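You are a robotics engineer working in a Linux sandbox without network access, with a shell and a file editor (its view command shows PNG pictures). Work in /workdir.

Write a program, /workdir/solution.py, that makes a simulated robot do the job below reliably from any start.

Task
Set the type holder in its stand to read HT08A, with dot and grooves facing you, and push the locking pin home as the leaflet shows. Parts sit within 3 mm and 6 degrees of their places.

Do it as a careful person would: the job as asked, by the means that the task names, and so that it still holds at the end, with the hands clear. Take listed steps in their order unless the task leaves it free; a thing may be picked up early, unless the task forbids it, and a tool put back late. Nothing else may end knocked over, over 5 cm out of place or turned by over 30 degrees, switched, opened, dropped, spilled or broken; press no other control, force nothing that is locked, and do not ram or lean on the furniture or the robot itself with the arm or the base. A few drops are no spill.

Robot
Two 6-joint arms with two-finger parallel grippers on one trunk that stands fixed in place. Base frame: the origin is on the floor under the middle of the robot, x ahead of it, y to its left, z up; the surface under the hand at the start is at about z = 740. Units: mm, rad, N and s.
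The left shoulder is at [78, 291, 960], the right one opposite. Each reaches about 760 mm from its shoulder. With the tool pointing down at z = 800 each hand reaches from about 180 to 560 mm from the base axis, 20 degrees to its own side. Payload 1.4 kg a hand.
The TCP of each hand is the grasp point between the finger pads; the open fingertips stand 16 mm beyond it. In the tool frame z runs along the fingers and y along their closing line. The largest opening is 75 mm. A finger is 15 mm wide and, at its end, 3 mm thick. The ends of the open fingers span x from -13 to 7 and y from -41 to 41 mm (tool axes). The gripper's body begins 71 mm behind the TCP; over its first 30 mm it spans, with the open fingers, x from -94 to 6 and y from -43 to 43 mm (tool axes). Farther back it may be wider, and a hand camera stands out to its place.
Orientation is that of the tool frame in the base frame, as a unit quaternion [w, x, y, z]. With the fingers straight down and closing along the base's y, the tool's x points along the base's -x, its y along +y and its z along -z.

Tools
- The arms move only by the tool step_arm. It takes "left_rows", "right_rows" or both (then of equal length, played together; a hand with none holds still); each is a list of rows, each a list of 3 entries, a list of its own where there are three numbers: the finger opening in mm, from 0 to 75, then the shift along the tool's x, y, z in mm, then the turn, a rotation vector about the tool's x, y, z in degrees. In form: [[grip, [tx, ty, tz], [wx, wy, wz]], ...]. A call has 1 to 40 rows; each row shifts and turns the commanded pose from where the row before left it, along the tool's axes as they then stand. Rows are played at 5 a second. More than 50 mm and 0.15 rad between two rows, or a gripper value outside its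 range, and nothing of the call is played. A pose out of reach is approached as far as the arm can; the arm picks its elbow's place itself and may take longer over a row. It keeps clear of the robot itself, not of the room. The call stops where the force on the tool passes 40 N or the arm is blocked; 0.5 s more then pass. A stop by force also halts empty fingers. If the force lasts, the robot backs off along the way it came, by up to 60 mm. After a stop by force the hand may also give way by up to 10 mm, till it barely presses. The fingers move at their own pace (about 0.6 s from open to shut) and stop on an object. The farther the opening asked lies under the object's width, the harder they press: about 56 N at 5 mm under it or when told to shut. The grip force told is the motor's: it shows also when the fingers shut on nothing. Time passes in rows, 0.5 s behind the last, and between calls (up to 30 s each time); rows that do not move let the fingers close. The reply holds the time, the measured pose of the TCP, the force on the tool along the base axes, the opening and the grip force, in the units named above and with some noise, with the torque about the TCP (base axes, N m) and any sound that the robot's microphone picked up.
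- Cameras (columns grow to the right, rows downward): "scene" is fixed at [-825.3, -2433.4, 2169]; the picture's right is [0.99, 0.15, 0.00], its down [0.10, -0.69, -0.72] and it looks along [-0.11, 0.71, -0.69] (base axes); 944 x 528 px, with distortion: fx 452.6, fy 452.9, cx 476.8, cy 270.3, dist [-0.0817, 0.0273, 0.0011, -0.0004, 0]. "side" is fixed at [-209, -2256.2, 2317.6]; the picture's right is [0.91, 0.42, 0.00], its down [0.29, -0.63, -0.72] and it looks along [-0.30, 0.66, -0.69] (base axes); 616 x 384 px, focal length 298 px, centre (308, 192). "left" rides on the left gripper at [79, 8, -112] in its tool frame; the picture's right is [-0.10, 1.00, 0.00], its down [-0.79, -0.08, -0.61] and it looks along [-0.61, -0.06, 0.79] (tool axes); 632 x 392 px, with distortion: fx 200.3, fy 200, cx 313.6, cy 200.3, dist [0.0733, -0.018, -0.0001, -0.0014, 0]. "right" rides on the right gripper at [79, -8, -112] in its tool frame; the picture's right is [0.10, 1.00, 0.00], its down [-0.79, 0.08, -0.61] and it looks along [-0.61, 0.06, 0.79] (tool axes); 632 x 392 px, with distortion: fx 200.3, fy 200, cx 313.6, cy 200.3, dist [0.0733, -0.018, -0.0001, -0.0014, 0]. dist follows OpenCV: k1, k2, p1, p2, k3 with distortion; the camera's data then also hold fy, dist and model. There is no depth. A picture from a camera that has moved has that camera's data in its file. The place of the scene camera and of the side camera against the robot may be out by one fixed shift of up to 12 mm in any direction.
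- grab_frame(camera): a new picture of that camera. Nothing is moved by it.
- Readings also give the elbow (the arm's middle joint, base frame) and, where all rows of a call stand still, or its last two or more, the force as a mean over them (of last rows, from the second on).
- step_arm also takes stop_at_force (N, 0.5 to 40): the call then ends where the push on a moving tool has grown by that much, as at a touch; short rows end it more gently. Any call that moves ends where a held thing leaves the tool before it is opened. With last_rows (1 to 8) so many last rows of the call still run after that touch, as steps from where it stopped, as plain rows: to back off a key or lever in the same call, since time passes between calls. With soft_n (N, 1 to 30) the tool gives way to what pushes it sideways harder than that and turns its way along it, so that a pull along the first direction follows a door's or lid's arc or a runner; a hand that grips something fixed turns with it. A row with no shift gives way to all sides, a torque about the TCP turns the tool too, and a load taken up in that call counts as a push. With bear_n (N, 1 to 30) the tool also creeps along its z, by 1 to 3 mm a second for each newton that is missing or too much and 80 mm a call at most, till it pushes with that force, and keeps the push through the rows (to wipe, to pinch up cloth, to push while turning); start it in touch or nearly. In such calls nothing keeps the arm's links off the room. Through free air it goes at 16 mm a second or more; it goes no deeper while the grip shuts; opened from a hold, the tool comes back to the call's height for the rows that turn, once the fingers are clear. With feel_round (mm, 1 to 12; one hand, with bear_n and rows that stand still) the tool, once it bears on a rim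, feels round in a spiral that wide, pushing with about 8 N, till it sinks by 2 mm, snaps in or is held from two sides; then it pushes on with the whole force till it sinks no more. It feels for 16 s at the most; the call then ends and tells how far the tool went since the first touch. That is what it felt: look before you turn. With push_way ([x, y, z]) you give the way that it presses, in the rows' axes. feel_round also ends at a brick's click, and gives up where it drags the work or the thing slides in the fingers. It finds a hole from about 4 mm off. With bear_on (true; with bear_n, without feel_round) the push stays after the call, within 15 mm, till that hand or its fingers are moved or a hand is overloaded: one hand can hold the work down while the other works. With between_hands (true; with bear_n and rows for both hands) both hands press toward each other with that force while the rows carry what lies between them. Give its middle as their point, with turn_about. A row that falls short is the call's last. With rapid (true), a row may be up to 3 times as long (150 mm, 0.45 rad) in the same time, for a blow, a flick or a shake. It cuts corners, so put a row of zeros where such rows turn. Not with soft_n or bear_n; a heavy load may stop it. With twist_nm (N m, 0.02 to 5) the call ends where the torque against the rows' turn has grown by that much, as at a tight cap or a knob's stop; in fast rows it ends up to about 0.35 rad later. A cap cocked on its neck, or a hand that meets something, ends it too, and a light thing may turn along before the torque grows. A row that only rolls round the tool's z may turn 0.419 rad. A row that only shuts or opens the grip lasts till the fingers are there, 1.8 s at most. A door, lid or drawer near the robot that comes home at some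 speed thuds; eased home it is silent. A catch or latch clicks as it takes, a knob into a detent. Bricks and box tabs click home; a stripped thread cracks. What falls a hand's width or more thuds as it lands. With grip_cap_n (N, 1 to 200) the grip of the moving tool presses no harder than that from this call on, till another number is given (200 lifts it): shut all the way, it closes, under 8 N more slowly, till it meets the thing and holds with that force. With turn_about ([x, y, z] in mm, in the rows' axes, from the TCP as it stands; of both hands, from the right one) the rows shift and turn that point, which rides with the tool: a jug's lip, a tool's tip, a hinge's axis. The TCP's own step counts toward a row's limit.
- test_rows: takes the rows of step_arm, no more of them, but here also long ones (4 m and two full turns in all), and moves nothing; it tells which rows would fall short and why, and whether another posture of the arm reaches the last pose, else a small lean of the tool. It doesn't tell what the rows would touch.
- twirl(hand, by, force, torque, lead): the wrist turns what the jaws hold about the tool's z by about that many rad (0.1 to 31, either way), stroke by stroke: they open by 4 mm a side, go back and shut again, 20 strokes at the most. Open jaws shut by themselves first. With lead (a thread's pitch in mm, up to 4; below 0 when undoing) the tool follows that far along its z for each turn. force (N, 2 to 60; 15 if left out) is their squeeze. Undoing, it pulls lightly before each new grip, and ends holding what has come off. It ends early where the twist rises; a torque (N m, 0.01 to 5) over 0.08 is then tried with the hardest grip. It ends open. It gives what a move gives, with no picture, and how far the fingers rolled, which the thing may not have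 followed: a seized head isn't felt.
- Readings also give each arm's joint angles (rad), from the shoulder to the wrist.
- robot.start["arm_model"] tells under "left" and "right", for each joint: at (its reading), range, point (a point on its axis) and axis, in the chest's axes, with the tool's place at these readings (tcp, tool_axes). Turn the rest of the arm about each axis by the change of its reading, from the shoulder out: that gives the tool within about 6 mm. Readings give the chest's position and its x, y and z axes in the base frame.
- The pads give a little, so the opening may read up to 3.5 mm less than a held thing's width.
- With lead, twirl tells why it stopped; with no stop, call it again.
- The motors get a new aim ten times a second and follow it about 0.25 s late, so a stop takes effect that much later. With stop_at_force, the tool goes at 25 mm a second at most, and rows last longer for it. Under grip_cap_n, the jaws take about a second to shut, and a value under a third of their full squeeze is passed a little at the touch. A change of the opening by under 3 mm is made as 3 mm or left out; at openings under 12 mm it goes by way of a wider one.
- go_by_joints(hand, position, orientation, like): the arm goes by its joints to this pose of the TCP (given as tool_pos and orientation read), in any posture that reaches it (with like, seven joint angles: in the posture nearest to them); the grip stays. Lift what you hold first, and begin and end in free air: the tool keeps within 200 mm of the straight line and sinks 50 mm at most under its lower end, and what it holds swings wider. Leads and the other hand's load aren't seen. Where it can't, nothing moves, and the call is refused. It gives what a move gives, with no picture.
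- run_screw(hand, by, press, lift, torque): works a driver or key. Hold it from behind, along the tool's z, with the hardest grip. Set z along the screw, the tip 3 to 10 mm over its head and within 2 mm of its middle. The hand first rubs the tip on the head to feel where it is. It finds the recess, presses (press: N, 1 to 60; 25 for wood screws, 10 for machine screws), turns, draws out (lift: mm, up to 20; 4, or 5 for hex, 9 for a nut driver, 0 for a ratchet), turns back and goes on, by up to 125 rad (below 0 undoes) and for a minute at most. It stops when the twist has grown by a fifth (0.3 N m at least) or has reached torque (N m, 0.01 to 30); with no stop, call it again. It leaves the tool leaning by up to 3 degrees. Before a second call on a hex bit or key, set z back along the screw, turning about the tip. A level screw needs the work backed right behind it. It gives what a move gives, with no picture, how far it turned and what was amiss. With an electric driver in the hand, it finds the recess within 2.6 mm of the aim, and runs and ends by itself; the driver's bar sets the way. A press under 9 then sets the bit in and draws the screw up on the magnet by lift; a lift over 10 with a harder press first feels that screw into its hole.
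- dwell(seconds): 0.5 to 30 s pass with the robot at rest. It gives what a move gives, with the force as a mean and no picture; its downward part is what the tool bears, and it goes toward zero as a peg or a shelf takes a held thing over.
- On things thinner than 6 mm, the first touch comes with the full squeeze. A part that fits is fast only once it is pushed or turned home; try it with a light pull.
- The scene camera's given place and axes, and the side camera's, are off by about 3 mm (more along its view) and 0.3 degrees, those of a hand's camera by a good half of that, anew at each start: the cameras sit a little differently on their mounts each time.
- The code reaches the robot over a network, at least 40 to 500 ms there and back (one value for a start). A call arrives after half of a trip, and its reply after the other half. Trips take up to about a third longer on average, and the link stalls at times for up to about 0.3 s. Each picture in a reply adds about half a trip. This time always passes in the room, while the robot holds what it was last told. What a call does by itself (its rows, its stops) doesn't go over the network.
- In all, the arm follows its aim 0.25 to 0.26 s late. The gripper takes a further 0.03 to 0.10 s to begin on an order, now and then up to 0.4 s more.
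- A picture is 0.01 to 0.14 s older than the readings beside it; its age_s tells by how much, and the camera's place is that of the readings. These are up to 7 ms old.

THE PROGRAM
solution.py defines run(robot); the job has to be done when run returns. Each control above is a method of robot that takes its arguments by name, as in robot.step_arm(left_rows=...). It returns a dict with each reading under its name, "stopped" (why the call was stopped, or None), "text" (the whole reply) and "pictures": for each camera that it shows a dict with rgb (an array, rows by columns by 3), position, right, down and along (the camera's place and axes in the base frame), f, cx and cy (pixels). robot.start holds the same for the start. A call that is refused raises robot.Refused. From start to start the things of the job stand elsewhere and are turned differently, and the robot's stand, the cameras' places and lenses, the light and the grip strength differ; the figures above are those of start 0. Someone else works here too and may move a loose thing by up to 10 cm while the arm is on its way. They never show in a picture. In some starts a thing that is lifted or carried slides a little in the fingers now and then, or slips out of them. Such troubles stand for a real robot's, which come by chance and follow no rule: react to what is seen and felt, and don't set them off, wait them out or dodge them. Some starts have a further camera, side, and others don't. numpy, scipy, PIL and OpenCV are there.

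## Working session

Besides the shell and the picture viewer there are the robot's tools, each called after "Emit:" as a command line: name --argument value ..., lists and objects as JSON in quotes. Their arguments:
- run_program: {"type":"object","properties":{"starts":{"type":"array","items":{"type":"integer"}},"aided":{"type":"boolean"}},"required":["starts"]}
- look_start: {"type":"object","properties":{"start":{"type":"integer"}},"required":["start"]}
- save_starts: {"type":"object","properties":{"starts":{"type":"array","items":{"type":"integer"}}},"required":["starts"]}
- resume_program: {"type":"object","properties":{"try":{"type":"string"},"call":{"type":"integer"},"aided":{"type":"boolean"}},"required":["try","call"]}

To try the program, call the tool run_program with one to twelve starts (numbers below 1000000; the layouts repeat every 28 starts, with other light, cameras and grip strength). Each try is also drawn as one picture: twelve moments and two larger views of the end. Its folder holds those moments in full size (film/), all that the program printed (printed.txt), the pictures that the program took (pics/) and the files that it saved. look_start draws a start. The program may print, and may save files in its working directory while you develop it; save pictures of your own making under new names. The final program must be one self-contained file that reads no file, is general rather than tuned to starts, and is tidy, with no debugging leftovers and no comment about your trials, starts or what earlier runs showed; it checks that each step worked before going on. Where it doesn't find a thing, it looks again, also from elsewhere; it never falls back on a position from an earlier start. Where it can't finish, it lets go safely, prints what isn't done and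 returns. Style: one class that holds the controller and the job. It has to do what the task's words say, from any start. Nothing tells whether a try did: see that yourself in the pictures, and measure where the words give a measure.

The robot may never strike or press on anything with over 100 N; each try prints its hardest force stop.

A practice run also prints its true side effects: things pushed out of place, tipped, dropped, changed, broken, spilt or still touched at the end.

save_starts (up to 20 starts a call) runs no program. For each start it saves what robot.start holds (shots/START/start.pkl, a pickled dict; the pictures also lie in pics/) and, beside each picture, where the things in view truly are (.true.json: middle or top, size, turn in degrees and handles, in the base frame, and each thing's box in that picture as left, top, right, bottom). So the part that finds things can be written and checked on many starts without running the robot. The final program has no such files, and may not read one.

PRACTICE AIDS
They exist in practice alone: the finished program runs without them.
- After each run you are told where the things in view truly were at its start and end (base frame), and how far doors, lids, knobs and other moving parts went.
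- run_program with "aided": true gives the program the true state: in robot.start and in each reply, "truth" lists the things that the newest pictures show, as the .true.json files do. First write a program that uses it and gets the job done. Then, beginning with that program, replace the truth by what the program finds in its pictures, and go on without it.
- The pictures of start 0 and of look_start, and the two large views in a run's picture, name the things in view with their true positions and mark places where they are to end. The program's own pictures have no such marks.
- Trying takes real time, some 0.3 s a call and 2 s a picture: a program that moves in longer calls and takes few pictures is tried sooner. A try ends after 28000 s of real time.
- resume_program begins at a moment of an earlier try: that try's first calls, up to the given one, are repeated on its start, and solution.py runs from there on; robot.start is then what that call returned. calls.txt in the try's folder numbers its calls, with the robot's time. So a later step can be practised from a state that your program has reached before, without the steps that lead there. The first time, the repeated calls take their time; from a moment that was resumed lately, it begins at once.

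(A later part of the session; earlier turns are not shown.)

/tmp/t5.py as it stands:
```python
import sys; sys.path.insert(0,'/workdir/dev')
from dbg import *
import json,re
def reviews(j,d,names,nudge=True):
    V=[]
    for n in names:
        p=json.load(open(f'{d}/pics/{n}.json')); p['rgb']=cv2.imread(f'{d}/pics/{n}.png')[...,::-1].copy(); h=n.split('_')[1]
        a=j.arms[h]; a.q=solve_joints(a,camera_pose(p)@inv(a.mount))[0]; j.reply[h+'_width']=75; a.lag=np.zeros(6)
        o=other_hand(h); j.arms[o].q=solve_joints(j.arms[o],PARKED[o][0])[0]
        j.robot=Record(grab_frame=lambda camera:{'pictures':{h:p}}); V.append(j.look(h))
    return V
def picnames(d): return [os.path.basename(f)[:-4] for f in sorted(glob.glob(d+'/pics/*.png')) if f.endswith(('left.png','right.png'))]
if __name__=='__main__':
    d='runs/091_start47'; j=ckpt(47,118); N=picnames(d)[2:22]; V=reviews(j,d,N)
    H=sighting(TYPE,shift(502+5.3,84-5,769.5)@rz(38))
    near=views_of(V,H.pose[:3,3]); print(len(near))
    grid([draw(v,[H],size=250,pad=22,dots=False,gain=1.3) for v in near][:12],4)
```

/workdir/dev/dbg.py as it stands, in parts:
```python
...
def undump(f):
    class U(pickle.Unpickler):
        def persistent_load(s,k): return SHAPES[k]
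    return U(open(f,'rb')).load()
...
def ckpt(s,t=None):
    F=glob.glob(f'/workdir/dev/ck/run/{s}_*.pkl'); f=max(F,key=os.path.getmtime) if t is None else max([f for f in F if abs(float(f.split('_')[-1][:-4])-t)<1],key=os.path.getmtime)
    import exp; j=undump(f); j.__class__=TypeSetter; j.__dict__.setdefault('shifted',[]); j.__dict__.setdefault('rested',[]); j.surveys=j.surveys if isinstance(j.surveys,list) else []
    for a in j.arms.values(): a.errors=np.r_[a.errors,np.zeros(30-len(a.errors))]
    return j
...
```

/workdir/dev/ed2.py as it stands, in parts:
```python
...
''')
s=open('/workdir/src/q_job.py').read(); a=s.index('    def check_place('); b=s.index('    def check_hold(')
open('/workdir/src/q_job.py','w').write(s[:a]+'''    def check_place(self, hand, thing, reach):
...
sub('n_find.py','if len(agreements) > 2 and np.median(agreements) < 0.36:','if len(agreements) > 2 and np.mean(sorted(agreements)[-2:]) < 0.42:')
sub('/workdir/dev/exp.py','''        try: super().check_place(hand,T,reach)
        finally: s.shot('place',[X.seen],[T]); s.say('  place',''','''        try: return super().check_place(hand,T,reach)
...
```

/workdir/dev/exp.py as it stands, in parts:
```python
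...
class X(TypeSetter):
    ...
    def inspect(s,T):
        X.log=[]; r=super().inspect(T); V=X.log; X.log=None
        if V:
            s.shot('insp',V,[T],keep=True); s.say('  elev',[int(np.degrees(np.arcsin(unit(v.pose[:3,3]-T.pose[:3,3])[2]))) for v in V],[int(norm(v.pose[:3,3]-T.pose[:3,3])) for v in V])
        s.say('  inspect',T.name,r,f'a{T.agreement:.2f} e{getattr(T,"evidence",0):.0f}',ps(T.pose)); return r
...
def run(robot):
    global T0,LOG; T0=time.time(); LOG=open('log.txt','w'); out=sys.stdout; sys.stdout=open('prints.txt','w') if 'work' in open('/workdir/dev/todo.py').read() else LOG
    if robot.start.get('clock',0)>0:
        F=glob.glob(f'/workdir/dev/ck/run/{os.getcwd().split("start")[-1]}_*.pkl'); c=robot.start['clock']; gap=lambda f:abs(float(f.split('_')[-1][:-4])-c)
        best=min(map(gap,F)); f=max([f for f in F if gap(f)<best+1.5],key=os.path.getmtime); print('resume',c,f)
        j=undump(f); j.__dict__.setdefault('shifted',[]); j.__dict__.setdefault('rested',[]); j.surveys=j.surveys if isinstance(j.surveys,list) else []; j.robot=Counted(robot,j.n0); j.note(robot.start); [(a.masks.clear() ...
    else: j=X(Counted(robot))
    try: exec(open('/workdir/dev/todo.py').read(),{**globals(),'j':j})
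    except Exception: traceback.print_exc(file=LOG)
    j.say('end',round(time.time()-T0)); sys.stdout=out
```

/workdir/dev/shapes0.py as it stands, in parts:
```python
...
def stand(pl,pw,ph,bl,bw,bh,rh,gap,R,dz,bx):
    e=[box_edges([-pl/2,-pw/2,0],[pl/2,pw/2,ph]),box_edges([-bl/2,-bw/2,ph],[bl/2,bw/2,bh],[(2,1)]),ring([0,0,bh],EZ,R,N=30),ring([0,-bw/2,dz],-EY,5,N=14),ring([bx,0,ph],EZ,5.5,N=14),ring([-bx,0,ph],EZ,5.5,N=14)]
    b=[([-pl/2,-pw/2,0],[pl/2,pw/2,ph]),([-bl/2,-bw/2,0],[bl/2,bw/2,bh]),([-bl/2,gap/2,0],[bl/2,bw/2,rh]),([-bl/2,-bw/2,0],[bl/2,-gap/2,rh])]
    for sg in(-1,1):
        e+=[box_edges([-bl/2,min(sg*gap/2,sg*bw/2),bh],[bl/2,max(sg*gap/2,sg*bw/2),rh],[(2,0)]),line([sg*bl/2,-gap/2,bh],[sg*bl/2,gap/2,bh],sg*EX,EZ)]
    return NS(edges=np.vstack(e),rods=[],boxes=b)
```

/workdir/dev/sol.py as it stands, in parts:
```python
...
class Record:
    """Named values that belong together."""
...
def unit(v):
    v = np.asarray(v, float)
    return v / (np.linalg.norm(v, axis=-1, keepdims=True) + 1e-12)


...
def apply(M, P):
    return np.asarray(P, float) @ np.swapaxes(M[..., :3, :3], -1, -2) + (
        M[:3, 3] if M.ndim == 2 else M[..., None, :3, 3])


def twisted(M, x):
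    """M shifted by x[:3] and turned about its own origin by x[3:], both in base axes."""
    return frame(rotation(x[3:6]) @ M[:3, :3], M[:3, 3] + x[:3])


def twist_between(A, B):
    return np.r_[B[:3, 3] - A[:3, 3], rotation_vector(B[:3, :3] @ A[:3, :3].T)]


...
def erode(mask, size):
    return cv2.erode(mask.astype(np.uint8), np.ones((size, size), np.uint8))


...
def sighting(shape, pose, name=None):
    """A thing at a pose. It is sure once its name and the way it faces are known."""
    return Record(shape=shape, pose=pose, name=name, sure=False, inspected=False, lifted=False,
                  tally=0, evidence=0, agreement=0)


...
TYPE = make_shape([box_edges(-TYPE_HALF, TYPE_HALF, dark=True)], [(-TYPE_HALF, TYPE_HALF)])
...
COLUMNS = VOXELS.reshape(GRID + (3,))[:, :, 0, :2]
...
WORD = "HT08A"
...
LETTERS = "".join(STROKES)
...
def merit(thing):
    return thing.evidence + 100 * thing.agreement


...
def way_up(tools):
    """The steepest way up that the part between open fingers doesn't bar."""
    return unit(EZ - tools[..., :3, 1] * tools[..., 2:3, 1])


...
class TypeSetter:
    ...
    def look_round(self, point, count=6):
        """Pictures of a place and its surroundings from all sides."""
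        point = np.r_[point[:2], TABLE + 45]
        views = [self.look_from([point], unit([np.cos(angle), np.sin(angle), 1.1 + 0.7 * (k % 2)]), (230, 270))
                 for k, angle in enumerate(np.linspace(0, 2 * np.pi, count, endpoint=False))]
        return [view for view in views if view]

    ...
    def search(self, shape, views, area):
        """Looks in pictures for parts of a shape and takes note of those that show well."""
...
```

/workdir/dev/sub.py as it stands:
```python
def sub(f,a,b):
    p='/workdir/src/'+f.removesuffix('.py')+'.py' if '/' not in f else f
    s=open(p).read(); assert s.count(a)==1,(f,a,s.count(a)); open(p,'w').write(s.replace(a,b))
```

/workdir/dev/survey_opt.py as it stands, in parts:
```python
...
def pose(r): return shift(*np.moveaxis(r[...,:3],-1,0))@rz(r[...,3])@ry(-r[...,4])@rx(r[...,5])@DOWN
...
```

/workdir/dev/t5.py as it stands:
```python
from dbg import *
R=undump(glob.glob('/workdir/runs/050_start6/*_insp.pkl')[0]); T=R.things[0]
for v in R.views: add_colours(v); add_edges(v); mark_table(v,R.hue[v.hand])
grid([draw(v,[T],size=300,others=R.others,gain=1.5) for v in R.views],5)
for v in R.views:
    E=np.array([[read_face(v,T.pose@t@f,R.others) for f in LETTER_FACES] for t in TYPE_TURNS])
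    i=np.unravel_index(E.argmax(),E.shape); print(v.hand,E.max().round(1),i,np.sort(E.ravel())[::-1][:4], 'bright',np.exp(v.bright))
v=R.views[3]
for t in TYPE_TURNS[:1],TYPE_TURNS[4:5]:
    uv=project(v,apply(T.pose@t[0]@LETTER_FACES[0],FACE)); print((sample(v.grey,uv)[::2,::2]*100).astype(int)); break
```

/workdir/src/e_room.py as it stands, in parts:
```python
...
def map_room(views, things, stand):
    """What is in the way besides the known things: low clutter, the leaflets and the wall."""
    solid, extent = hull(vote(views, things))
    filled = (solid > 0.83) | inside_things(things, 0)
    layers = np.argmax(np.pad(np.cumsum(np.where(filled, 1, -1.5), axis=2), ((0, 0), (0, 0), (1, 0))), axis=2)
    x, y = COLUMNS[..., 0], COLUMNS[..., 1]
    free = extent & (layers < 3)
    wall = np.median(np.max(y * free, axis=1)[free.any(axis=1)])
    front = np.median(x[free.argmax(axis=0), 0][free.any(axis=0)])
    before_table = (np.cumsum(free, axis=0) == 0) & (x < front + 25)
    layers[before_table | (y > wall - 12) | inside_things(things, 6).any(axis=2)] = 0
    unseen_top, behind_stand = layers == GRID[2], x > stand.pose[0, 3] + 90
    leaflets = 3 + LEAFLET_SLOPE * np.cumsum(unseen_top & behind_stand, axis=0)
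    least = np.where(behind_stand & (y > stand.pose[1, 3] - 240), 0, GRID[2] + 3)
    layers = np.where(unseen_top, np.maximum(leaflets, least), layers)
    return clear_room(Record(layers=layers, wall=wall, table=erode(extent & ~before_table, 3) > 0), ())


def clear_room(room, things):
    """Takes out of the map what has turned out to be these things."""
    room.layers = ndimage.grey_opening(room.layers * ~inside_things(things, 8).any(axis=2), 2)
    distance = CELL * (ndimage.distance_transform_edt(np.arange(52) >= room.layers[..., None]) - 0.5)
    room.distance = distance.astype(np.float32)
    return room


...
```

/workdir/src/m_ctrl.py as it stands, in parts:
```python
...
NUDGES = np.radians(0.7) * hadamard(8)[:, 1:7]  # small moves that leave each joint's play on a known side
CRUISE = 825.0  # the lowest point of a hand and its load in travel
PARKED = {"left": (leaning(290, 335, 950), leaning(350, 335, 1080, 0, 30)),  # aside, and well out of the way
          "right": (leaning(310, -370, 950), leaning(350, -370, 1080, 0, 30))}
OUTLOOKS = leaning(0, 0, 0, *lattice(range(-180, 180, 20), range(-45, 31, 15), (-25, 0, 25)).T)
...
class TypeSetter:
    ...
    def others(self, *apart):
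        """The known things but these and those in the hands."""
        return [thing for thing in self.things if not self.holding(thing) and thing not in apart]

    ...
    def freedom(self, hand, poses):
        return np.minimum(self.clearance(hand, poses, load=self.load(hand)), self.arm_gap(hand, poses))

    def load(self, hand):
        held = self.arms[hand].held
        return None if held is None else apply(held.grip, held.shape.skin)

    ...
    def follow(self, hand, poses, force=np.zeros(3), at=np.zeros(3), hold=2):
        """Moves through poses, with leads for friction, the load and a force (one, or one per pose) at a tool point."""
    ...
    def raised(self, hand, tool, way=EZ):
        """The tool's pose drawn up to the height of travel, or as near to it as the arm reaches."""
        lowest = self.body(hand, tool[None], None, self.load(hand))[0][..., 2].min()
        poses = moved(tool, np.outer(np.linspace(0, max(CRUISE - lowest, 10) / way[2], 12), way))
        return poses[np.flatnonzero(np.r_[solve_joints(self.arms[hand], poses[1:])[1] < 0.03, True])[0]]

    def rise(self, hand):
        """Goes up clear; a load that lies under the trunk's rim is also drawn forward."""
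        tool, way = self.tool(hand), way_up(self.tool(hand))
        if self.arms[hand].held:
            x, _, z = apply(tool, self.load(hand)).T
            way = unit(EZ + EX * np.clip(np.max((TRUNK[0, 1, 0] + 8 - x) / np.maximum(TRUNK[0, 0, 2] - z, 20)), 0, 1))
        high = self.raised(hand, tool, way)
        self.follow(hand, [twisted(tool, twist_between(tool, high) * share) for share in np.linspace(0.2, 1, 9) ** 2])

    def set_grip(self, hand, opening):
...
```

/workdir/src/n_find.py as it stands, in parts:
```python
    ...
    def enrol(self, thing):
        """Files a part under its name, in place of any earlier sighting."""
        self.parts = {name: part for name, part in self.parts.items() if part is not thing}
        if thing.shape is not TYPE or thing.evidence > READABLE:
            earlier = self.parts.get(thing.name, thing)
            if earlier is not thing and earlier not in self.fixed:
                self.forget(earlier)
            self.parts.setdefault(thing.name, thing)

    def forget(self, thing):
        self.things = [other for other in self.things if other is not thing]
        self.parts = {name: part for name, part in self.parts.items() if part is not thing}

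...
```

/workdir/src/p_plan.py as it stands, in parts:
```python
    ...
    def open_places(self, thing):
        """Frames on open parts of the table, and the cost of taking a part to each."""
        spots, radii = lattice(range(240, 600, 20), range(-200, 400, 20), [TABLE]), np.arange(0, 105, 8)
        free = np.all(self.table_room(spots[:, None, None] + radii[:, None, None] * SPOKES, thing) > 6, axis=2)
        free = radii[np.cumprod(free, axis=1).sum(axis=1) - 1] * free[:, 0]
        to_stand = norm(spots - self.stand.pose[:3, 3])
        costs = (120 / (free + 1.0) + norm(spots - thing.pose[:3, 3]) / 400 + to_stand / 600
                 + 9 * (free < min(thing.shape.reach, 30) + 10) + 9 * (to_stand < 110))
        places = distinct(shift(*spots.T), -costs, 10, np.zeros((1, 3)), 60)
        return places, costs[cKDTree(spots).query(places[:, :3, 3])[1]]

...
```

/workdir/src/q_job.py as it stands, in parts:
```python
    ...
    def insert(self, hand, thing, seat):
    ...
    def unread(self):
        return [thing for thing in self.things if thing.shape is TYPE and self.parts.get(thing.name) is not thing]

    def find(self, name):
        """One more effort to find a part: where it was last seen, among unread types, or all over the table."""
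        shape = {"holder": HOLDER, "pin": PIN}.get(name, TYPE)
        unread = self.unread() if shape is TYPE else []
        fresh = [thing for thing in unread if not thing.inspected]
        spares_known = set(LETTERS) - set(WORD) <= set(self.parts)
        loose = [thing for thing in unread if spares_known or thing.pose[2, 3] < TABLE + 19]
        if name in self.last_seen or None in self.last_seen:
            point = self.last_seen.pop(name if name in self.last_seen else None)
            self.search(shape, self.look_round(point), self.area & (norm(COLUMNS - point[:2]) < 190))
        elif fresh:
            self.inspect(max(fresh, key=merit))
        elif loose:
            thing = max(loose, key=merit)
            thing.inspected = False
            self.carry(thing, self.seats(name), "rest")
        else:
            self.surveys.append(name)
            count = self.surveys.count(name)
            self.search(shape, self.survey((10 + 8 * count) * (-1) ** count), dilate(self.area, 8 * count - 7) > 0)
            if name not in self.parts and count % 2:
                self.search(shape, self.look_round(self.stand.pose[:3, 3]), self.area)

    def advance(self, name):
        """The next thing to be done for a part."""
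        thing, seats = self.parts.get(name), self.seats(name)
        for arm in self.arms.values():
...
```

```bash
cd /workdir && cat > /tmp/e.py <<'E'
import sys; sys.path.insert(0,'dev')
from sub import sub
sub('src/e_room.py','''    return clear_room(Record(layers=layers, wall=wall, table=erode(extent & ~before_table, 3) > 0), ())''',
'''    return clear_room(Record(layers=layers, wall=wall, front=front, table=erode(extent & ~before_table, 3) > 0), ())''')
sub('src/m_ctrl.py','''        """Goes up clear; a load that lies under the trunk's rim is also drawn forward."""
        tool, way = self.tool(hand), way_up(self.tool(hand))
        if self.arms[hand].held:
            x, _, z = apply(tool, self.load(hand)).T
            way = unit(EZ + EX * np.clip(np.max((TRUNK[0, 1, 0] + 8 - x) / np.maximum(TRUNK[0, 0, 2] - z, 20)), 0, 1))
        high = self.raised(hand, tool, way)
        self.follow(hand, [twisted(tool, twist_between(tool, high) * share) for share in np.linspace(0.2, 1, 9) ** 2])
''','''        """Goes up clear. A load is also drawn forward: from under the trunk, and if it can be, off the table's rim."""
        def path(way):
            twist = twist_between(tool, self.raised(hand, tool, unit(way)))
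            return np.array([twisted(tool, twist * share) for share in np.linspace(0.2, 1, 9) ** 2])

        tool = self.tool(hand)
        if not self.arms[hand].held:
            return self.follow(hand, path(way_up(tool)))
        x, _, z = apply(tool, self.load(hand)).T
        least = np.clip(np.max((TRUNK[0, 1, 0] + 8 - x) / np.maximum(TRUNK[0, 0, 2] - z, 20)), 0, 1)
        most = np.clip((self.room.front + RIM - x.min()) / (CRUISE - TABLE), least, 1)
        paths = [path(EZ + slope * EX) for slope in np.linspace(most, least, 4)]
        room = np.array([np.minimum(self.freedom(hand, poses), 10) for poses in paths])
        heights = np.array(paths)[:, -1, 2, 3]
        self.follow(hand, paths[np.argmax(np.all(room > room[-1] - 1, axis=1) & (heights > heights[-1] - 10))])
''')
sub('src/m_ctrl.py','''CRUISE = 825.0  # the lowest point of a hand and its load in travel
''','''CRUISE = 825.0  # the lowest point of a hand and its load in travel
RIM = 100.0  # parts are kept this far from the table's front rim where that can be done
''')
sub('src/p_plan.py','''                 + 9 * (free < min(thing.shape.reach, 30) + 10) + 9 * (to_stand < 110))''',
'''                 + np.maximum(self.room.front + RIM - spots[:, 0], 0) / 25
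                 + 9 * (free < min(thing.shape.reach, 30) + 10) + 9 * (to_stand < 110))''')
sub('src/n_find.py','''        """Files a part under its name, in place of any earlier sighting."""
        self.parts = {name: part for name, part in self.parts.items() if part is not thing}
        if thing.shape is not TYPE or thing.evidence > READABLE:
            earlier = self.parts.get(thing.name, thing)
            if earlier is not thing and earlier not in self.fixed:
                self.forget(earlier)
            self.parts.setdefault(thing.name, thing)
''','''        """Files a part under its name. An earlier sighting is dropped unless they may be two different types."""
        self.parts = {name: part for name, part in self.parts.items() if part is not thing}
        earlier = self.parts.get(thing.name)
        if earlier in self.fixed or thing.shape is TYPE and thing.evidence <= READABLE:
            return
        if earlier and (thing.shape is not TYPE or thing.sure and earlier.sure):
            self.forget(earlier)
        if thing.sure or thing.name not in self.parts:
            self.parts[thing.name] = thing
''')
sub('src/q_job.py','''        return [thing for thing in self.things if thing.shape is TYPE and self.parts.get(thing.name) is not thing]''',
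'''        return [thing for thing in self.others(*self.fixed) if thing.shape is TYPE and not thing.sure]''')
E
python3 /tmp/e.py; grep -n "def sighting" -A8 src/*.py; grep -n "class Record" -A8 src/*.py; grep -n "sure" src/*.py | cut -c1-170
```

```text
src/d_shape.py:57:def sighting(shape, pose, name=None):
src/d_shape.py-58-    """A thing at a pose. It is sure once its name and the way it faces are known."""
src/d_shape.py-59-    return Record(shape=shape, pose=pose, name=name, sure=False, inspected=False, lifted=False,
src/d_shape.py-60-                  tally=0, evidence=0, agreement=0)
src/d_shape.py-61-
src/d_shape.py-62-
src/d_shape.py-63-def block_shape(length, depth, height):
src/d_shape.py-64-    box = (-length / 2, -depth / 2, 0), (length / 2, depth / 2, height)
src/d_shape.py-65-    return make_shape([box_edges(*box, [(2, 0)], gap=4)], [box])
src/a_geom.py:19:class Record:
src/a_geom.py-20-    """Named values that belong together."""
src/a_geom.py-21-
src/a_geom.py-22-    def __init__(self, **values):
src/a_geom.py-23-        vars(self).update(values)
src/a_geom.py-24-
src/a_geom.py-25-
src/a_geom.py-26-# ---------------------------------------------------------------- frames
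src/a_geom.py-27-
src/d_shape.py:58:    """A thing at a pose. It is sure once its name and the way it faces are known."""
src/d_shape.py:59:    return Record(shape=shape, pose=pose, name=name, sure=False, inspected=False, lifted=False,
src/e_room.py:235:    holder.pose, holder.sure = poses[np.argmax(evidence)], abs(evidence[0] - evidence[1]) > 0.45
src/e_room.py:297:        pin.name, pin.sure = "pin", True
src/f_read.py:62:    return LETTERED[thing.name] if thing.shape is TYPE and thing.sure else thing.shape
src/f_read.py:95:    taken = [other.name for other in others if other.sure]
src/f_read.py:100:    thing.sure = thing.evidence > max(READABLE, np.sort(scores.ravel())[-2] + 9)
src/g_hold.py:42:    sink is how far the fingers go beyond a grasp to be sure of its depth."""
src/n_find.py:122:            clear_room(self.room, [thing for thing in found if thing in self.things and thing.sure])
src/n_find.py:130:        if earlier and (thing.shape is not TYPE or thing.sure and earlier.sure):
src/n_find.py:132:        if thing.sure or thing.name not in self.parts:
src/n_find.py:140:        """Looks at a part from more sides until it is sure what it is and which way it faces."""
src/n_find.py:151:            if thing.sure or normal[2] < -0.6:
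src/n_find.py:168:        return thing.sure
src/p_plan.py:7:        Here and below, a grip that is held and measured needs less to spare than one that is only planned."""
src/p_plan.py:91:        rests = [(place @ rz(yaw) @ rest, near + cost * (1 if thing.sure else 5))
src/q_job.py:5:        """Makes sure that a part still lies about where it was; gives its pose by the arm's reckoning."""
src/q_job.py:43:            self.last_seen[thing.name if thing.sure else None] = thing.pose[:3, 3]
src/q_job.py:73:    def measure_grip(self, hand, points, axis, anchored, again=False):
src/q_job.py:117:        tool = rest @ inv(self.measure_grip(hand, [apply(thing.pose, thing.shape.centre) - 10 * EZ], EZ, False))
src/q_job.py:188:                grip = self.measure_grip(hand, apply(seat.hole, np.outer((3, 12), EZ)), seat.hole[:3, 2], True)
src/q_job.py:228:            grip = self.measure_grip(hand, [mouth + 2 * axis, apply(thing.pose @ seat.foot, -EZ)], axis, True,
src/q_job.py:261:        """Measures from the front how far a part stands out of its seat. If it is home, it counts as fixed."""
src/q_job.py:280:            if read.sure and (read.name != thing.name or angle_between(read.pose, home) > 45):
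src/q_job.py:343:        return self.carry(thing, self.seats(thing.name) if thing.sure and thing.name in ORDER else (), "rest")
src/q_job.py:360:        return [thing for thing in self.others(*self.fixed) if thing.shape is TYPE and not thing.sure]
src/q_job.py:393:        if not thing.sure and not self.inspect(thing):
```

```bash
cd /workdir && cat > /tmp/e.py <<'E'
import sys; sys.path.insert(0,'dev')
from sub import sub
sub('src/q_job.py','''        return [thing for thing in self.others(*self.fixed) if thing.shape is TYPE and not thing.sure]''',
'''        known = [part for part in self.parts.values() if part.sure]
        return [thing for thing in self.others(*known) if thing.shape is TYPE]''')
sub('src/q_job.py','''        spares_known = set(LETTERS) - set(WORD) <= set(self.parts)
''','''        spares_known = set(LETTERS) - set(WORD) <= {part.name for part in self.parts.values() if part.sure}
''')
sub('src/q_job.py','''            self.inspect(max(fresh, key=merit))
''','''            self.inspect(max(fresh, key=lambda thing: (thing.name in WORD, merit(thing))))
''')
sub('src/q_job.py','''                self.search(shape, self.look_round(self.stand.pose[:3, 3]), self.area)
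''','''                self.search(shape, self.look_round(self.stand.pose[:3, 3]), self.area)
            for thing in self.others(*self.fixed) if name not in self.parts and count == 2 else ():
                if thing.shape is shape is TYPE and thing.name in WORD:  # it may have been misread
                    thing.sure, thing.inspected, thing.tally = False, False, 0
''')
sub('dev/exp.py',"j=undump(f); j.__dict__.setdefault('shifted',[]);","j=undump(f); j.room.__dict__.setdefault('front',j.stand.pose[0,3]-250); j.__dict__.setdefault('shifted',[]);")
E
python3 /tmp/e.py; python3 dev/build.py; cat > /tmp/a.py <<'E'
import sys; sys.path.insert(0,'/workdir/dev'); sys.path.insert(0,'/tmp')
from t5 import *
for s in (66,69,63,58):
    j=ckpt(s); T=j.room.table; print(s,j.stand.pose[:3,3].round(),np.median(COLUMNS[T.argmax(0),0,0][T.any(0)]))
E
python3 /tmp/a.py
```

```text
66 [414.  58. 739.] 172.0
69 [512.  57. 740.] 252.0
63 [571. 145. 739.] 308.0
58 [473.  98. 740.] 212.0
```

Emit:
resume_program --try "100_start66" --call 278

```text
start 66: the program ran to its end; ended at 1118 s after 271 calls; force stops 0; side effects: none; picture: runs/101_start66/film.png
truly, at the start (base frame, mm): type holder middle [490.0, 65.0, 773.0], turned -157.0 degrees; figure eight type middle [198.0, -28.0, 761.0], turned -60.0 degrees; letter a type middle [515.0, 204.0, 761.0], turned 20.0 degrees; letter h type middle [349.0, -209.0, 761.0], turned 57.0 degrees; figure zero type middle [417.0, -139.0, 761.0], turned -155.0 degrees; letter t type middle [231.0, -48.0, 761.0], turned 0.0 degrees; locking pin middle [358.0, 90.0, 759.0], turned -178.0 degrees; letter x type middle [293.0, 129.0, 767.0], turned -88.0 degrees; letter m type middle [337.0, 177.0, 767.0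], turned -88.0 degrees; letter v type middle [289.0, 221.0, 767.0], turned -88.0 degrees; type block middle [315.0, 153.0, 748.0], turned -88.0 degrees; pin rest middle [300.0, -95.0, 752.0], turned -90.0 degrees; chuck body middle [355.0, -268.0, 779.0], turned -90.0 degrees; holder block middle [450.0, 200.0, 759.0], turned -90.0 degrees; medium collet middle [265.0, -265.0, 760.0], turned -90.0 degrees; chuck body middle [425.0, -268.0, 779.0], turned -90.0 degrees
truly, at the end (base frame, mm): type holder middle [420.0, 51.0, 784.0], turned -90.0 degrees; figure eight type middle [419.0, 34.0, 818.0], turned -92.0 degrees; letter a type middle [420.0, 16.0, 818.0], turned -91.0 degrees; letter h type middle [420.0, 84.0, 818.0], turned -91.0 degrees; figure zero type middle [420.0, 51.0, 818.0], turned -90.0 degrees; letter t type middle [420.0, 68.0, 818.0], turned -91.0 degrees; locking pin middle [413.0, 40.0, 805.0], turned -90.0 degrees; large collet middle [265.0, -395.0, 760.0], turned -90.0 degrees; small collet middle [265.0, -330.0, 760.0], turned -90.0 degrees; chuck body middle [355.0, -268.0, 779.0], turned -90.0 degrees; medium collet middle [265.0, -265.0, 760.0], turned -90.0 degrees; letter v type middle [296.0, 200.0, 767.0], turned -85.0 degrees; knurled nut middle [270.0, -475.0, 752.0], turned -90.0 degrees; chuck body middle [425.0, -268.0, 779.0], turned -90.0 degrees; chuck block middle [425.0, -268.0, 755.0], turned -90.0 degrees; letter m type middle [345.0, 157.0, 767.0], turned -86.0 degrees
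```

Emit:
resume_program --try "100_start69" --call 240

```text
start 69: the program ran to its end; ended at 1174 s after 269 calls; force stops 0; side effects: none; picture: runs/102_start69/film.png
truly, at the start (base frame, mm): type holder middle [481.0, 222.0, 773.0], turned 60.0 degrees; figure eight type middle [446.0, 295.0, 761.0], turned 14.0 degrees; letter a type middle [374.0, 245.0, 761.0], turned -81.0 degrees; letter h type middle [472.0, -67.0, 761.0], turned -46.0 degrees; figure zero type middle [298.0, 29.0, 761.0], turned 75.0 degrees; letter t type middle [457.0, 33.0, 761.0], turned 129.0 degrees; locking pin middle [430.0, -185.0, 745.0], turned 4.0 degrees; letter v type middle [367.0, 169.0, 767.0], turned -90.0 degrees; letter m type middle [413.0, 123.0, 767.0], turned -90.0 degrees; letter x type middle [367.0, 77.0, 767.0], turned -90.0 degrees; type block middle [390.0, 100.0, 748.0], turned -90.0 degrees; pin rest middle [400.0, -95.0, 752.0], turned -90.0 degrees; holder block middle [550.0, 200.0, 759.0], turned -90.0 degrees; medium collet middle [365.0, -265.0, 760.0], turned -90.0 degrees; chuck body middle [455.0, -268.0, 779.0], turned -90.0 degrees; small collet middle [365.0, -330.0, 760.0], turned -90.0 degrees
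truly, at the end (base frame, mm): type holder middle [520.0, 51.0, 784.0], turned -90.0 degrees; figure eight type middle [519.0, 34.0, 818.0], turned -90.0 degrees; letter a type middle [520.0, 17.0, 818.0], turned -91.0 degrees; letter h type middle [520.0, 85.0, 818.0], turned -90.0 degrees; figure zero type middle [520.0, 51.0, 818.0], turned -90.0 degrees; letter t type middle [519.0, 68.0, 818.0], turned -90.0 degrees; locking pin middle [513.0, 40.0, 805.0], turned -90.0 degrees; large collet middle [365.0, -395.0, 760.0], turned -90.0 degrees; small collet middle [365.0, -330.0, 760.0], turned -90.0 degrees; medium collet middle [365.0, -265.0, 760.0], turned -90.0 degrees; knurled nut middle [370.0, -475.0, 752.0], turned -90.0 degrees; chuck body middle [455.0, -268.0, 779.0], turned -90.0 degrees; letter v type middle [367.0, 169.0, 767.0], turned -90.0 degrees; chuck body middle [525.0, -268.0, 779.0], turned -90.0 degrees; letter m type middle [413.0, 123.0, 767.0], turned -90.0 degrees; chuck block middle [525.0, -268.0, 755.0], turned -90.0 degrees
```

```bash
cd /workdir && ./L 62 | cut -c1-190 | sed -n '/CK pin/,$p' | head -50; ./L 63 | cut -c1-190 | sed -n '/CK pin/,$p' | head -50; ./L 66 . 101 | grep -E 'find|inspect|plan'; ./L 69 . 102 | grep -E 'find|inspect|plan|PLAY'
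```

```text
[401 t933] == CK pin
[401 t933] plan pin left c23.9 o30 [9. 0. 4.] x[-1.  0. -0.] z[ 0.  0. -1.] rest [240.   248.02 747.66] [  0.   -2.9 -90. ]
[403 t945]   place [-0.2 0.2 0.7 0.1 0.1 -0.0] a0.64 n130 [0.1 0.7 -0.2 0.0 -0.0 -0.0]
[405 t947]   place [-0.2 0.2 -0.3 0.2 0.2 0.1] a0.62 n130 [0.4 0.6 -0.4 0.0 -0.0 -0.1]
[409 t954]   down False -3.6 [-1.1, 0.4, 1.6]
[414 t968]   ONE VIEW
[414 t968]   grip w12.5 a0.54 anch 0.00 slip [1.3 0.3 -6.6 0.0 7.2 0.4] corr [0.1 -0.0 1.4 -0.1 -0.1 0.0]
[423 t982] PLAY [240.1  233.52 747.04] [-179.84   10.35   87.84] stopped in row 5 (left hand): the force on the tool passed its limit at 45 N (the readings are from after the 
[423 t982] !! the left arm stopped short: stopped in row 5 (left hand): the force on the tool passed its limit at 45 N (the readings are from after the stop); the commanded po
[424 t985] == CK pin
[424 t985] plan pin left c23.2 oinf [10.53 -0.2  -1.26] x[-1.  -0.  -0.1] z[ 0.1  0.  -1. ] rest [280.   288.02 747.66] [  0.   -2.9 -90. ]
[425 t989]   !! renew True [3.4 -1.4 3.5 -0.2 -0.6 0.1]
[428 t993]   ONE VIEW
[428 t993]   grip w12.5 a0.57 anch 0.00 slip [-3.8 -0.3 -0.4 0.1 13.4 0.4] corr [0.1 0.9 -0.1 0.1 0.1 0.1]
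[429 t998] == CK pin
[429 t998] plan pin left c22.6 oinf [ 7.11  0.1  -0.53] x[-0.9 -0.  -0.4] z[ 0.4  0.  -0.9] rest [240.   248.02 747.66] [  0.   -2.9 -90. ]
[432 t1005]   ONE VIEW
[432 t1005]   grip w12.5 a0.54 anch 0.00 slip [-4.3 -0.2 7.1 -0.2 -4.5 -0.6] corr [0.3 0.6 1.4 -0.2 0.3 0.2]
[438 t1016] PLAY [238.27 250.14 747.61] [-179.66   18.16   88.51] stopped in row 5 (left hand): the force on the tool passed its limit at 46 N (the readings are from after the
[438 t1016] !! the left arm stopped short: stopped in row 5 (left hand): the force on the tool passed its limit at 46 N (the readings are from after the stop); the commanded p
[441 t1021] == CK pin
[442 t1022]   !! renew True [1.7 -0.6 2.2 -0.1 -0.5 -0.0]
[454 t1044]   find pin [240.09 257.22 744.88] [  1.02  -1.87 -89.07] unread 1
[454 t1044] == CK pin
[454 t1044] plan pin right c12.0 o30 [12. -0.  4.] x[ 0.9 -0.  -0.5] z[-0.5  0.  -0.9] low [0.0 0.0 0.0]
[458 t1067]   place [-1.8 1.1 0.3 -0.0 -0.1 0.3] a0.64 n128 [-0.1 2.0 -0.3 -0.1 -0.0 -0.3]
[460 t1070]   place [1.0 1.1 0.4 0.1 -0.1 -0.1] a0.70 n126 [-0.2 2.2 -0.2 -0.1 -0.0 0.3]
[467 t1079]   down True -0.0 [-2.5, -8.6, 3.0]
[476 t1096]   grip w12.4 a0.41 anch 0.60 0.56 slip [1.8 1.6 -3.9 0.3 1.7 0.5] corr [0.8 -0.5 0.5 0.1 -0.0 0.0]
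[479 t1099]   grip w12.4 a0.53 anch 0.65 0.56 slip [-0.1 -0.1 -0.0 -0.1 -0.5 -0.2] corr [1.3 -0.5 0.2 -0.1 -0.1 0.1]
[488 t1114]   grip w12.4 a0.52 anch 0.65 0.59 slip [-1.0 -0.8 0.9 -0.1 0.6 -0.2] corr [2.0 -0.4 -0.7 -0.1 0.0 0.3]
[488 t1114]   bore True calls 7 [-1.1 0.1 -18.2]
[491 t1120]     push 4 [-0.0 -0.0 0.0] [-0.4 0.3 -31.9] [-3.6, -2.2, -0.2]
[492 t1122]     push 4 [-0.0 -0.0 0.0] [-0.8 0.3 -48.4] [-2.6, -1.4, 0.5]
[493 t1124]     push 4 [-0.0 -0.0 0.0] [-0.5 0.3 -64.6] [-4.3, -3.2, 0.6]
[494 t1126]     push 4 [-0.0 -0.0 0.0] [-0.8 0.6 -80.9] [-5.3, -3.3, 0.0]
[495 t1128]     push 3 [-0.0 -0.0 0.0] [-0.3 0.1 -89.6] [-3.9, -3.1, -0.5]
[496 t1129]     push 1 [0.0 4.0 -0.0] [-0.2 -0.2 -90.3] [2.1, -1.8, 0.9]
[497 t1130]     push 1 [0.0 8.0 -0.0] [-1.0 -0.3 -91.9] [1.9, -4.2, 0.3]
[498 t1132]     push 1 [0.1 12.0 -0.0] [-1.7 0.0 -92.6] [-3.3, -8.8, -2.3]
[498 t1132]   drive calls 8 [-1.7 0.0 -92.6]
[505 t1144]   seat a0.76 [0.56, 0.55] [0.7 -0.2 -0.9 1.0 0.0 0.9] 
[506 t1149] end 821
[465 t932] == CK pin
[465 t932] plan pin right c9.1 o30 [12. -0.  4.] x[ 0.9 -0.  -0.5] z[-0.5  0.  -0.9] low [0.0 0.0 0.0]
[468 t939]   place [-1.1 1.1 0.2 -0.0 0.2 0.2] a0.67 n128 [-0.9 1.8 -0.1 -0.0 -0.0 -0.1]
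[470 t942]   place [-0.6 -0.3 0.4 0.0 0.3 0.1] a0.74 n126 [-0.4 0.8 -0.3 -0.1 -0.0 0.1]
[475 t950]   down True -1.1 [0.2, -0.9, 8.9]
[485 t968]   grip w12.3 a0.50 anch 0.51 0.66 slip [2.5 0.6 -3.1 1.0 2.8 1.7] corr [1.2 -1.7 1.2 0.1 -0.3 -0.1]
[489 t974]   grip w12.3 a0.51 anch 0.52 0.57 slip [-0.3 0.1 1.4 -0.1 -0.0 -0.2] corr [0.6 -1.8 -0.9 -0.2 0.0 0.3]
[517 t1018]   grip w12.3 a0.53 anch 0.58 0.68 0.73 slip [0.6 0.1 -0.3 -0.8 -0.4 -1.3] corr [0.4 -0.7 -1.6 -0.1 -0.4 -0.1]
[517 t1018]   bore False calls 27 [-6.4 -2.3 -21.1]
[518 t1022] !! the pin didn't go in
[519 t1024] == CK pin
[519 t1024] plan pin right c6.7 oinf [8.79 0.75 3.31] x[ 0.8  0.  -0.5] z[-0.5 -0.  -0.8] low [0.0 0.0 0.0]
[528 t1044]   grip w12.3 a0.73 anch 0.55 0.68 0.68 slip [4.0 -0.6 -0.6 -0.0 -1.3 -0.0] corr [-1.4 -0.9 -1.2 0.1 -0.3 0.0]
[529 t1048] == CK pin
[529 t1048] plan pin right c20.0 oinf [5.01 0.15 5.08] x[ 0.9  0.  -0.5] z[-0.5 -0.  -0.9] rest [568.02 -20.   747.66] [  0.   -2.9 180. ]
[536 t1063]   grip w12.3 a0.47 anch 0.00 0.00 slip [-4.9 -0.0 0.4 0.1 0.6 0.2] corr [-0.2 1.2 -1.7 -0.4 -0.2 -0.2]
[543 t1074]   down True -1.5 [-4.0, -2.5, 5.2]
[547 t1080] == CK pin
[547 t1080] plan pin right c11.8 o30 [12. -0.  2.] x[ 0.9 -0.  -0.5] z[-0.5  0.  -0.9] low [0.0 0.0 0.0]
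[549 t1083]   place [-0.4 1.0 0.3 -0.0 -0.2 0.1] a0.63 n128 [1.5 -1.3 -0.1 0.0 0.1 -0.6]
[551 t1085]   place [0.5 -0.6 -0.1 0.0 -0.2 -0.0] a0.62 n126 [0.1 -0.3 -0.1 0.0 0.1 -0.0]
[559 t1096]   down True -1.8 [-2.4, -1.2, 1.9]
[568 t1116]   grip w12.3 a0.50 anch 0.48 0.65 slip [1.8 1.7 -0.7 0.3 0.0 0.6] corr [0.9 -0.3 -0.2 -0.1 -0.2 0.1]
[572 t1122]   grip w12.3 a0.45 anch 0.53 0.56 slip [0.2 -0.1 -0.6 -0.0 0.0 -0.1] corr [-0.4 -1.0 0.3 -0.1 -0.3 0.2]
[594 t1158]   grip w12.3 a0.63 anch 0.55 0.67 slip [-1.1 -0.6 1.4 -0.2 0.6 -0.3] corr [1.3 -1.2 -1.8 -0.0 -0.2 0.2]
[594 t1158]   bore True calls 21 [-1.3 -0.2 -15.5]
[595 t1161]     push 4 [-0.0 -0.0 -0.0] [-1.5 0.2 -28.4] [-6.1, -4.9, -0.4]
[596 t1162]     push 4 [-0.0 -0.0 -0.0] [-1.3 0.1 -46.6] [-6.3, -3.9, -0.1]
[597 t1164]     push 4 [-0.0 -0.0 -0.0] [-0.8 0.1 -61.6] [-7.0, -4.8, 0.7]
[598 t1166]     push 4 [-0.0 -0.0 -0.0] [-1.3 0.1 -77.9] [-6.5, -5.2, 0.7]
[599 t1168]     push 4 [-0.0 -0.0 -0.0] [-0.5 0.2 -90.6] [4.4, 2.3, 3.5]
[600 t1169]     push 1 [0.0 4.0 0.0] [-1.1 -0.4 -91.9] [3.6, -1.1, 2.9]
[601 t1171]     push 1 [0.1 8.0 0.0] [-1.4 -0.9 -93.3] [-5.4, -10.5, -0.7]
[602 t1172]     push 1 [0.1 12.0 0.0] [-1.7 -1.5 -94.0] [-6.9, -13.5, -1.7]
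[603 t1173]     push 1 [0.0 4.0 0.0] [-0.4 -2.7 -93.8] [-3.1, -5.5, 2.0]
[604 t1174]     push 1 [0.1 8.0 0.0] [-1.5 -1.5 -93.9] [-7.0, -10.2, -0.7]
[605 t1176]     push 1 [0.1 12.0 0.0] [-1.7 -0.8 -94.2] [5.4, -3.8, 3.5]
[605 t1176]   drive calls 11 [-1.7 -0.8 -94.2]
[614 t1193]   seat a0.75 [0.39, 0.56] [-0.4 0.1 -0.5 -0.4 0.0 0.3] 
[615 t1199] end 784
[289 t594]   inspect 0 True a0.68 e207 [ 414.21 -129.33  761.07] [  -0.25    0.46 -156.87]
[289 t594]   find 0 [ 414.21 -129.33  761.07] [  -0.25    0.46 -156.87] unread 0
[289 t594] plan 0 right c5.5 o30 [ 3. -0. 18.] x[ 0.9 -0.  -0.3] z[-0.3  0.  -0.9] low [7.0 -7.0 0.0]
[372 t752]   find 8 [192.79 -23.4  761.61] [ -0.07   0.09 -66.98] unread 1
[376 t768]   inspect 8 True a0.60 e75 [192.79 -23.4  761.61] [ -0.07   0.09 -66.98]
[376 t768] plan 8 right c16.4 o30 [ 0.  0. 11.] x[-0. -1.  0.] z[-0. -0. -1.] rest [ 400.  -100.   761.5] [  0.   0. -45.]
[396 t815]   find 8 [192.4  -22.94 760.81] [ -0.22   0.13 -61.04] unread 1
[398 t829]   inspect 8 True a0.49 e125 [192.4  -22.94 760.81] [ -0.22   0.13 -61.04]
[398 t829] plan 8 left c17.4 o30 [0. 0. 6.] x[-0.  -1.   0.2] z[-0.  -0.2 -1. ] rest [280.   20.  761.5] [  0.   0. -90.]
[419 t876] plan 8 left c4.3 o30 [ 3.  0. 11.] x[-1.   0.  -0.2] z[ 0.2  0.  -1. ] low [7.0 -7.0 0.0]
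[459 t946] plan A left c4.5 o30 [ 3.  0. 11.] x[-1.   0.  -0.2] z[ 0.2  0.  -1. ] low [7.0 -7.0 0.0]
[495 t1014] plan pin right c9.1 o30 [12. -0.  2.] x[ 0.9 -0.  -0.5] z[-0.5  0.  -0.9] low [0.0 0.0 0.0]
[240 t566] plan 0 left c15.6 o30 [0. 3. 0.] x[0. 1. 0.] z[ 0.  0. -1.] rest [360.  340.  761.5] [ 0.  0. 90.]
[253 t594] PLAY [370.91  19.72 857.66] [-177.27    1.68  167.59] stopped in row 11 (left hand): the held thing left the tool; the commanded pose is now the measured one [] [26
[270 t636]   find 0 False unread 1
[288 t701]   inspect 0 True a0.61 e27 [355.48  53.82 761.46] [-120.58   89.97  -23.02]
[288 t701]   find 0 [355.48  53.82 761.46] [-120.58   89.97  -23.02] unread 0
[288 t701] plan 0 left c27.0 o30 [-3.  0.  0.] x[-0.  0.  1.] z[ 1. -0.  0.] rest [320. -40. 747.] [135.  90.   0.]
[312 t756] plan 0 left c11.0 o30 [-3.  0. 18.] x[-0.5  0.  -0.9] z[ 0.9  0.  -0.5] low [7.0 -7.0 0.0]
[353 t844] plan 8 left c5.7 o30 [ 3.  0. 15.] x[-0.9  0.  -0.3] z[ 0.3  0.  -0.9] low [7.0 -7.0 0.0]
[391 t924] plan A left c6.4 o30 [ 3.  0. 18.] x[-0.9  0.  -0.5] z[ 0.5  0.  -0.9] low [7.0 -7.0 0.0]
[432 t1007] plan pin right c21.5 o30 [6. 0. 4.] x[-1.   0.   0.2] z[-0.2  0.  -1. ] rest [ 511.53 -111.53  747.66] [  0.   -2.9 135. ]
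[460 t1068] plan pin right c9.2 o30 [12. -0.  4.] x[ 0.9 -0.  -0.5] z[-0.5  0.  -0.9] low [0.0 0.0 0.0]
```

```bash
cd /workdir && python3 - <<'E'
import cv2,numpy as np
d='runs/099_start63/'
I=[cv2.imread(d+f'{n}_grip.png') for n in (485,489,517)]
W=max(i.shape[1] for i in I)
cv2.imwrite('pics/m.png',np.vstack([np.pad(i,((0,0),(0,W-i.shape[1]),(0,0))) for i in I]))
E
for d in runs/0[6-9]*_start* runs/1*_start*; do [ -f $d/log.txt ] && grep -H 'bore ' $d/log.txt | sed -E 's/runs\/([0-9]+_start[0-9]+).*bore/\1/' ; done | awk '{printf "%s:%s%s ", $1, ($2=="True"?"":"F"), $4}'
```

```text
061_start14:7 061_start6:3 061_start8:6 064_start2:3 064_start5:2 064_start9:4 065_start7:3 065_start7:7 066_start7:7 067_start10:3 067_start12:2 071_start17:20 071_start18:29 071_start19:7 071_start20:6 072_start22:7 072_start23:30 072_start24:4 074_start23:7 078_start1:7 078_start13:F10 078_start13:7 078_start23:10 078_start7:10 079_start11:5 079_start25:10 079_start26:9 079_start27:5 081_start21:25 081_start35:8 081_start49:8 081_start55:F21 081_start55:24 082_start28:6 082_start30:15 082_start31:7 084_start32:13 086_start33:10 086_start34:6 086_start36:5 086_start37:5 088_start30:5 089_start38:8 089_start39:6 089_start40:10 089_start41:11 090_start42:10 090_start43:5 090_start44:19 090_start45:21 091_start29:5 091_start46:8 091_start48:24 093_start50:27 093_start51:10 093_start52:7 094_start47:19 095_start53:4 095_start54:7 095_start56:22 095_start57:10 096_start54:10 097_start54:F22 097_start54:8 098_start58:7 098_start59:11 098_start60:5 098_start61:11 099_start62:7 099_start63:F27 099_start63:21 099_start64:21 099_start65:26 100_start67:22 100_start68:27 101_start66:7 102_start69:10 
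```

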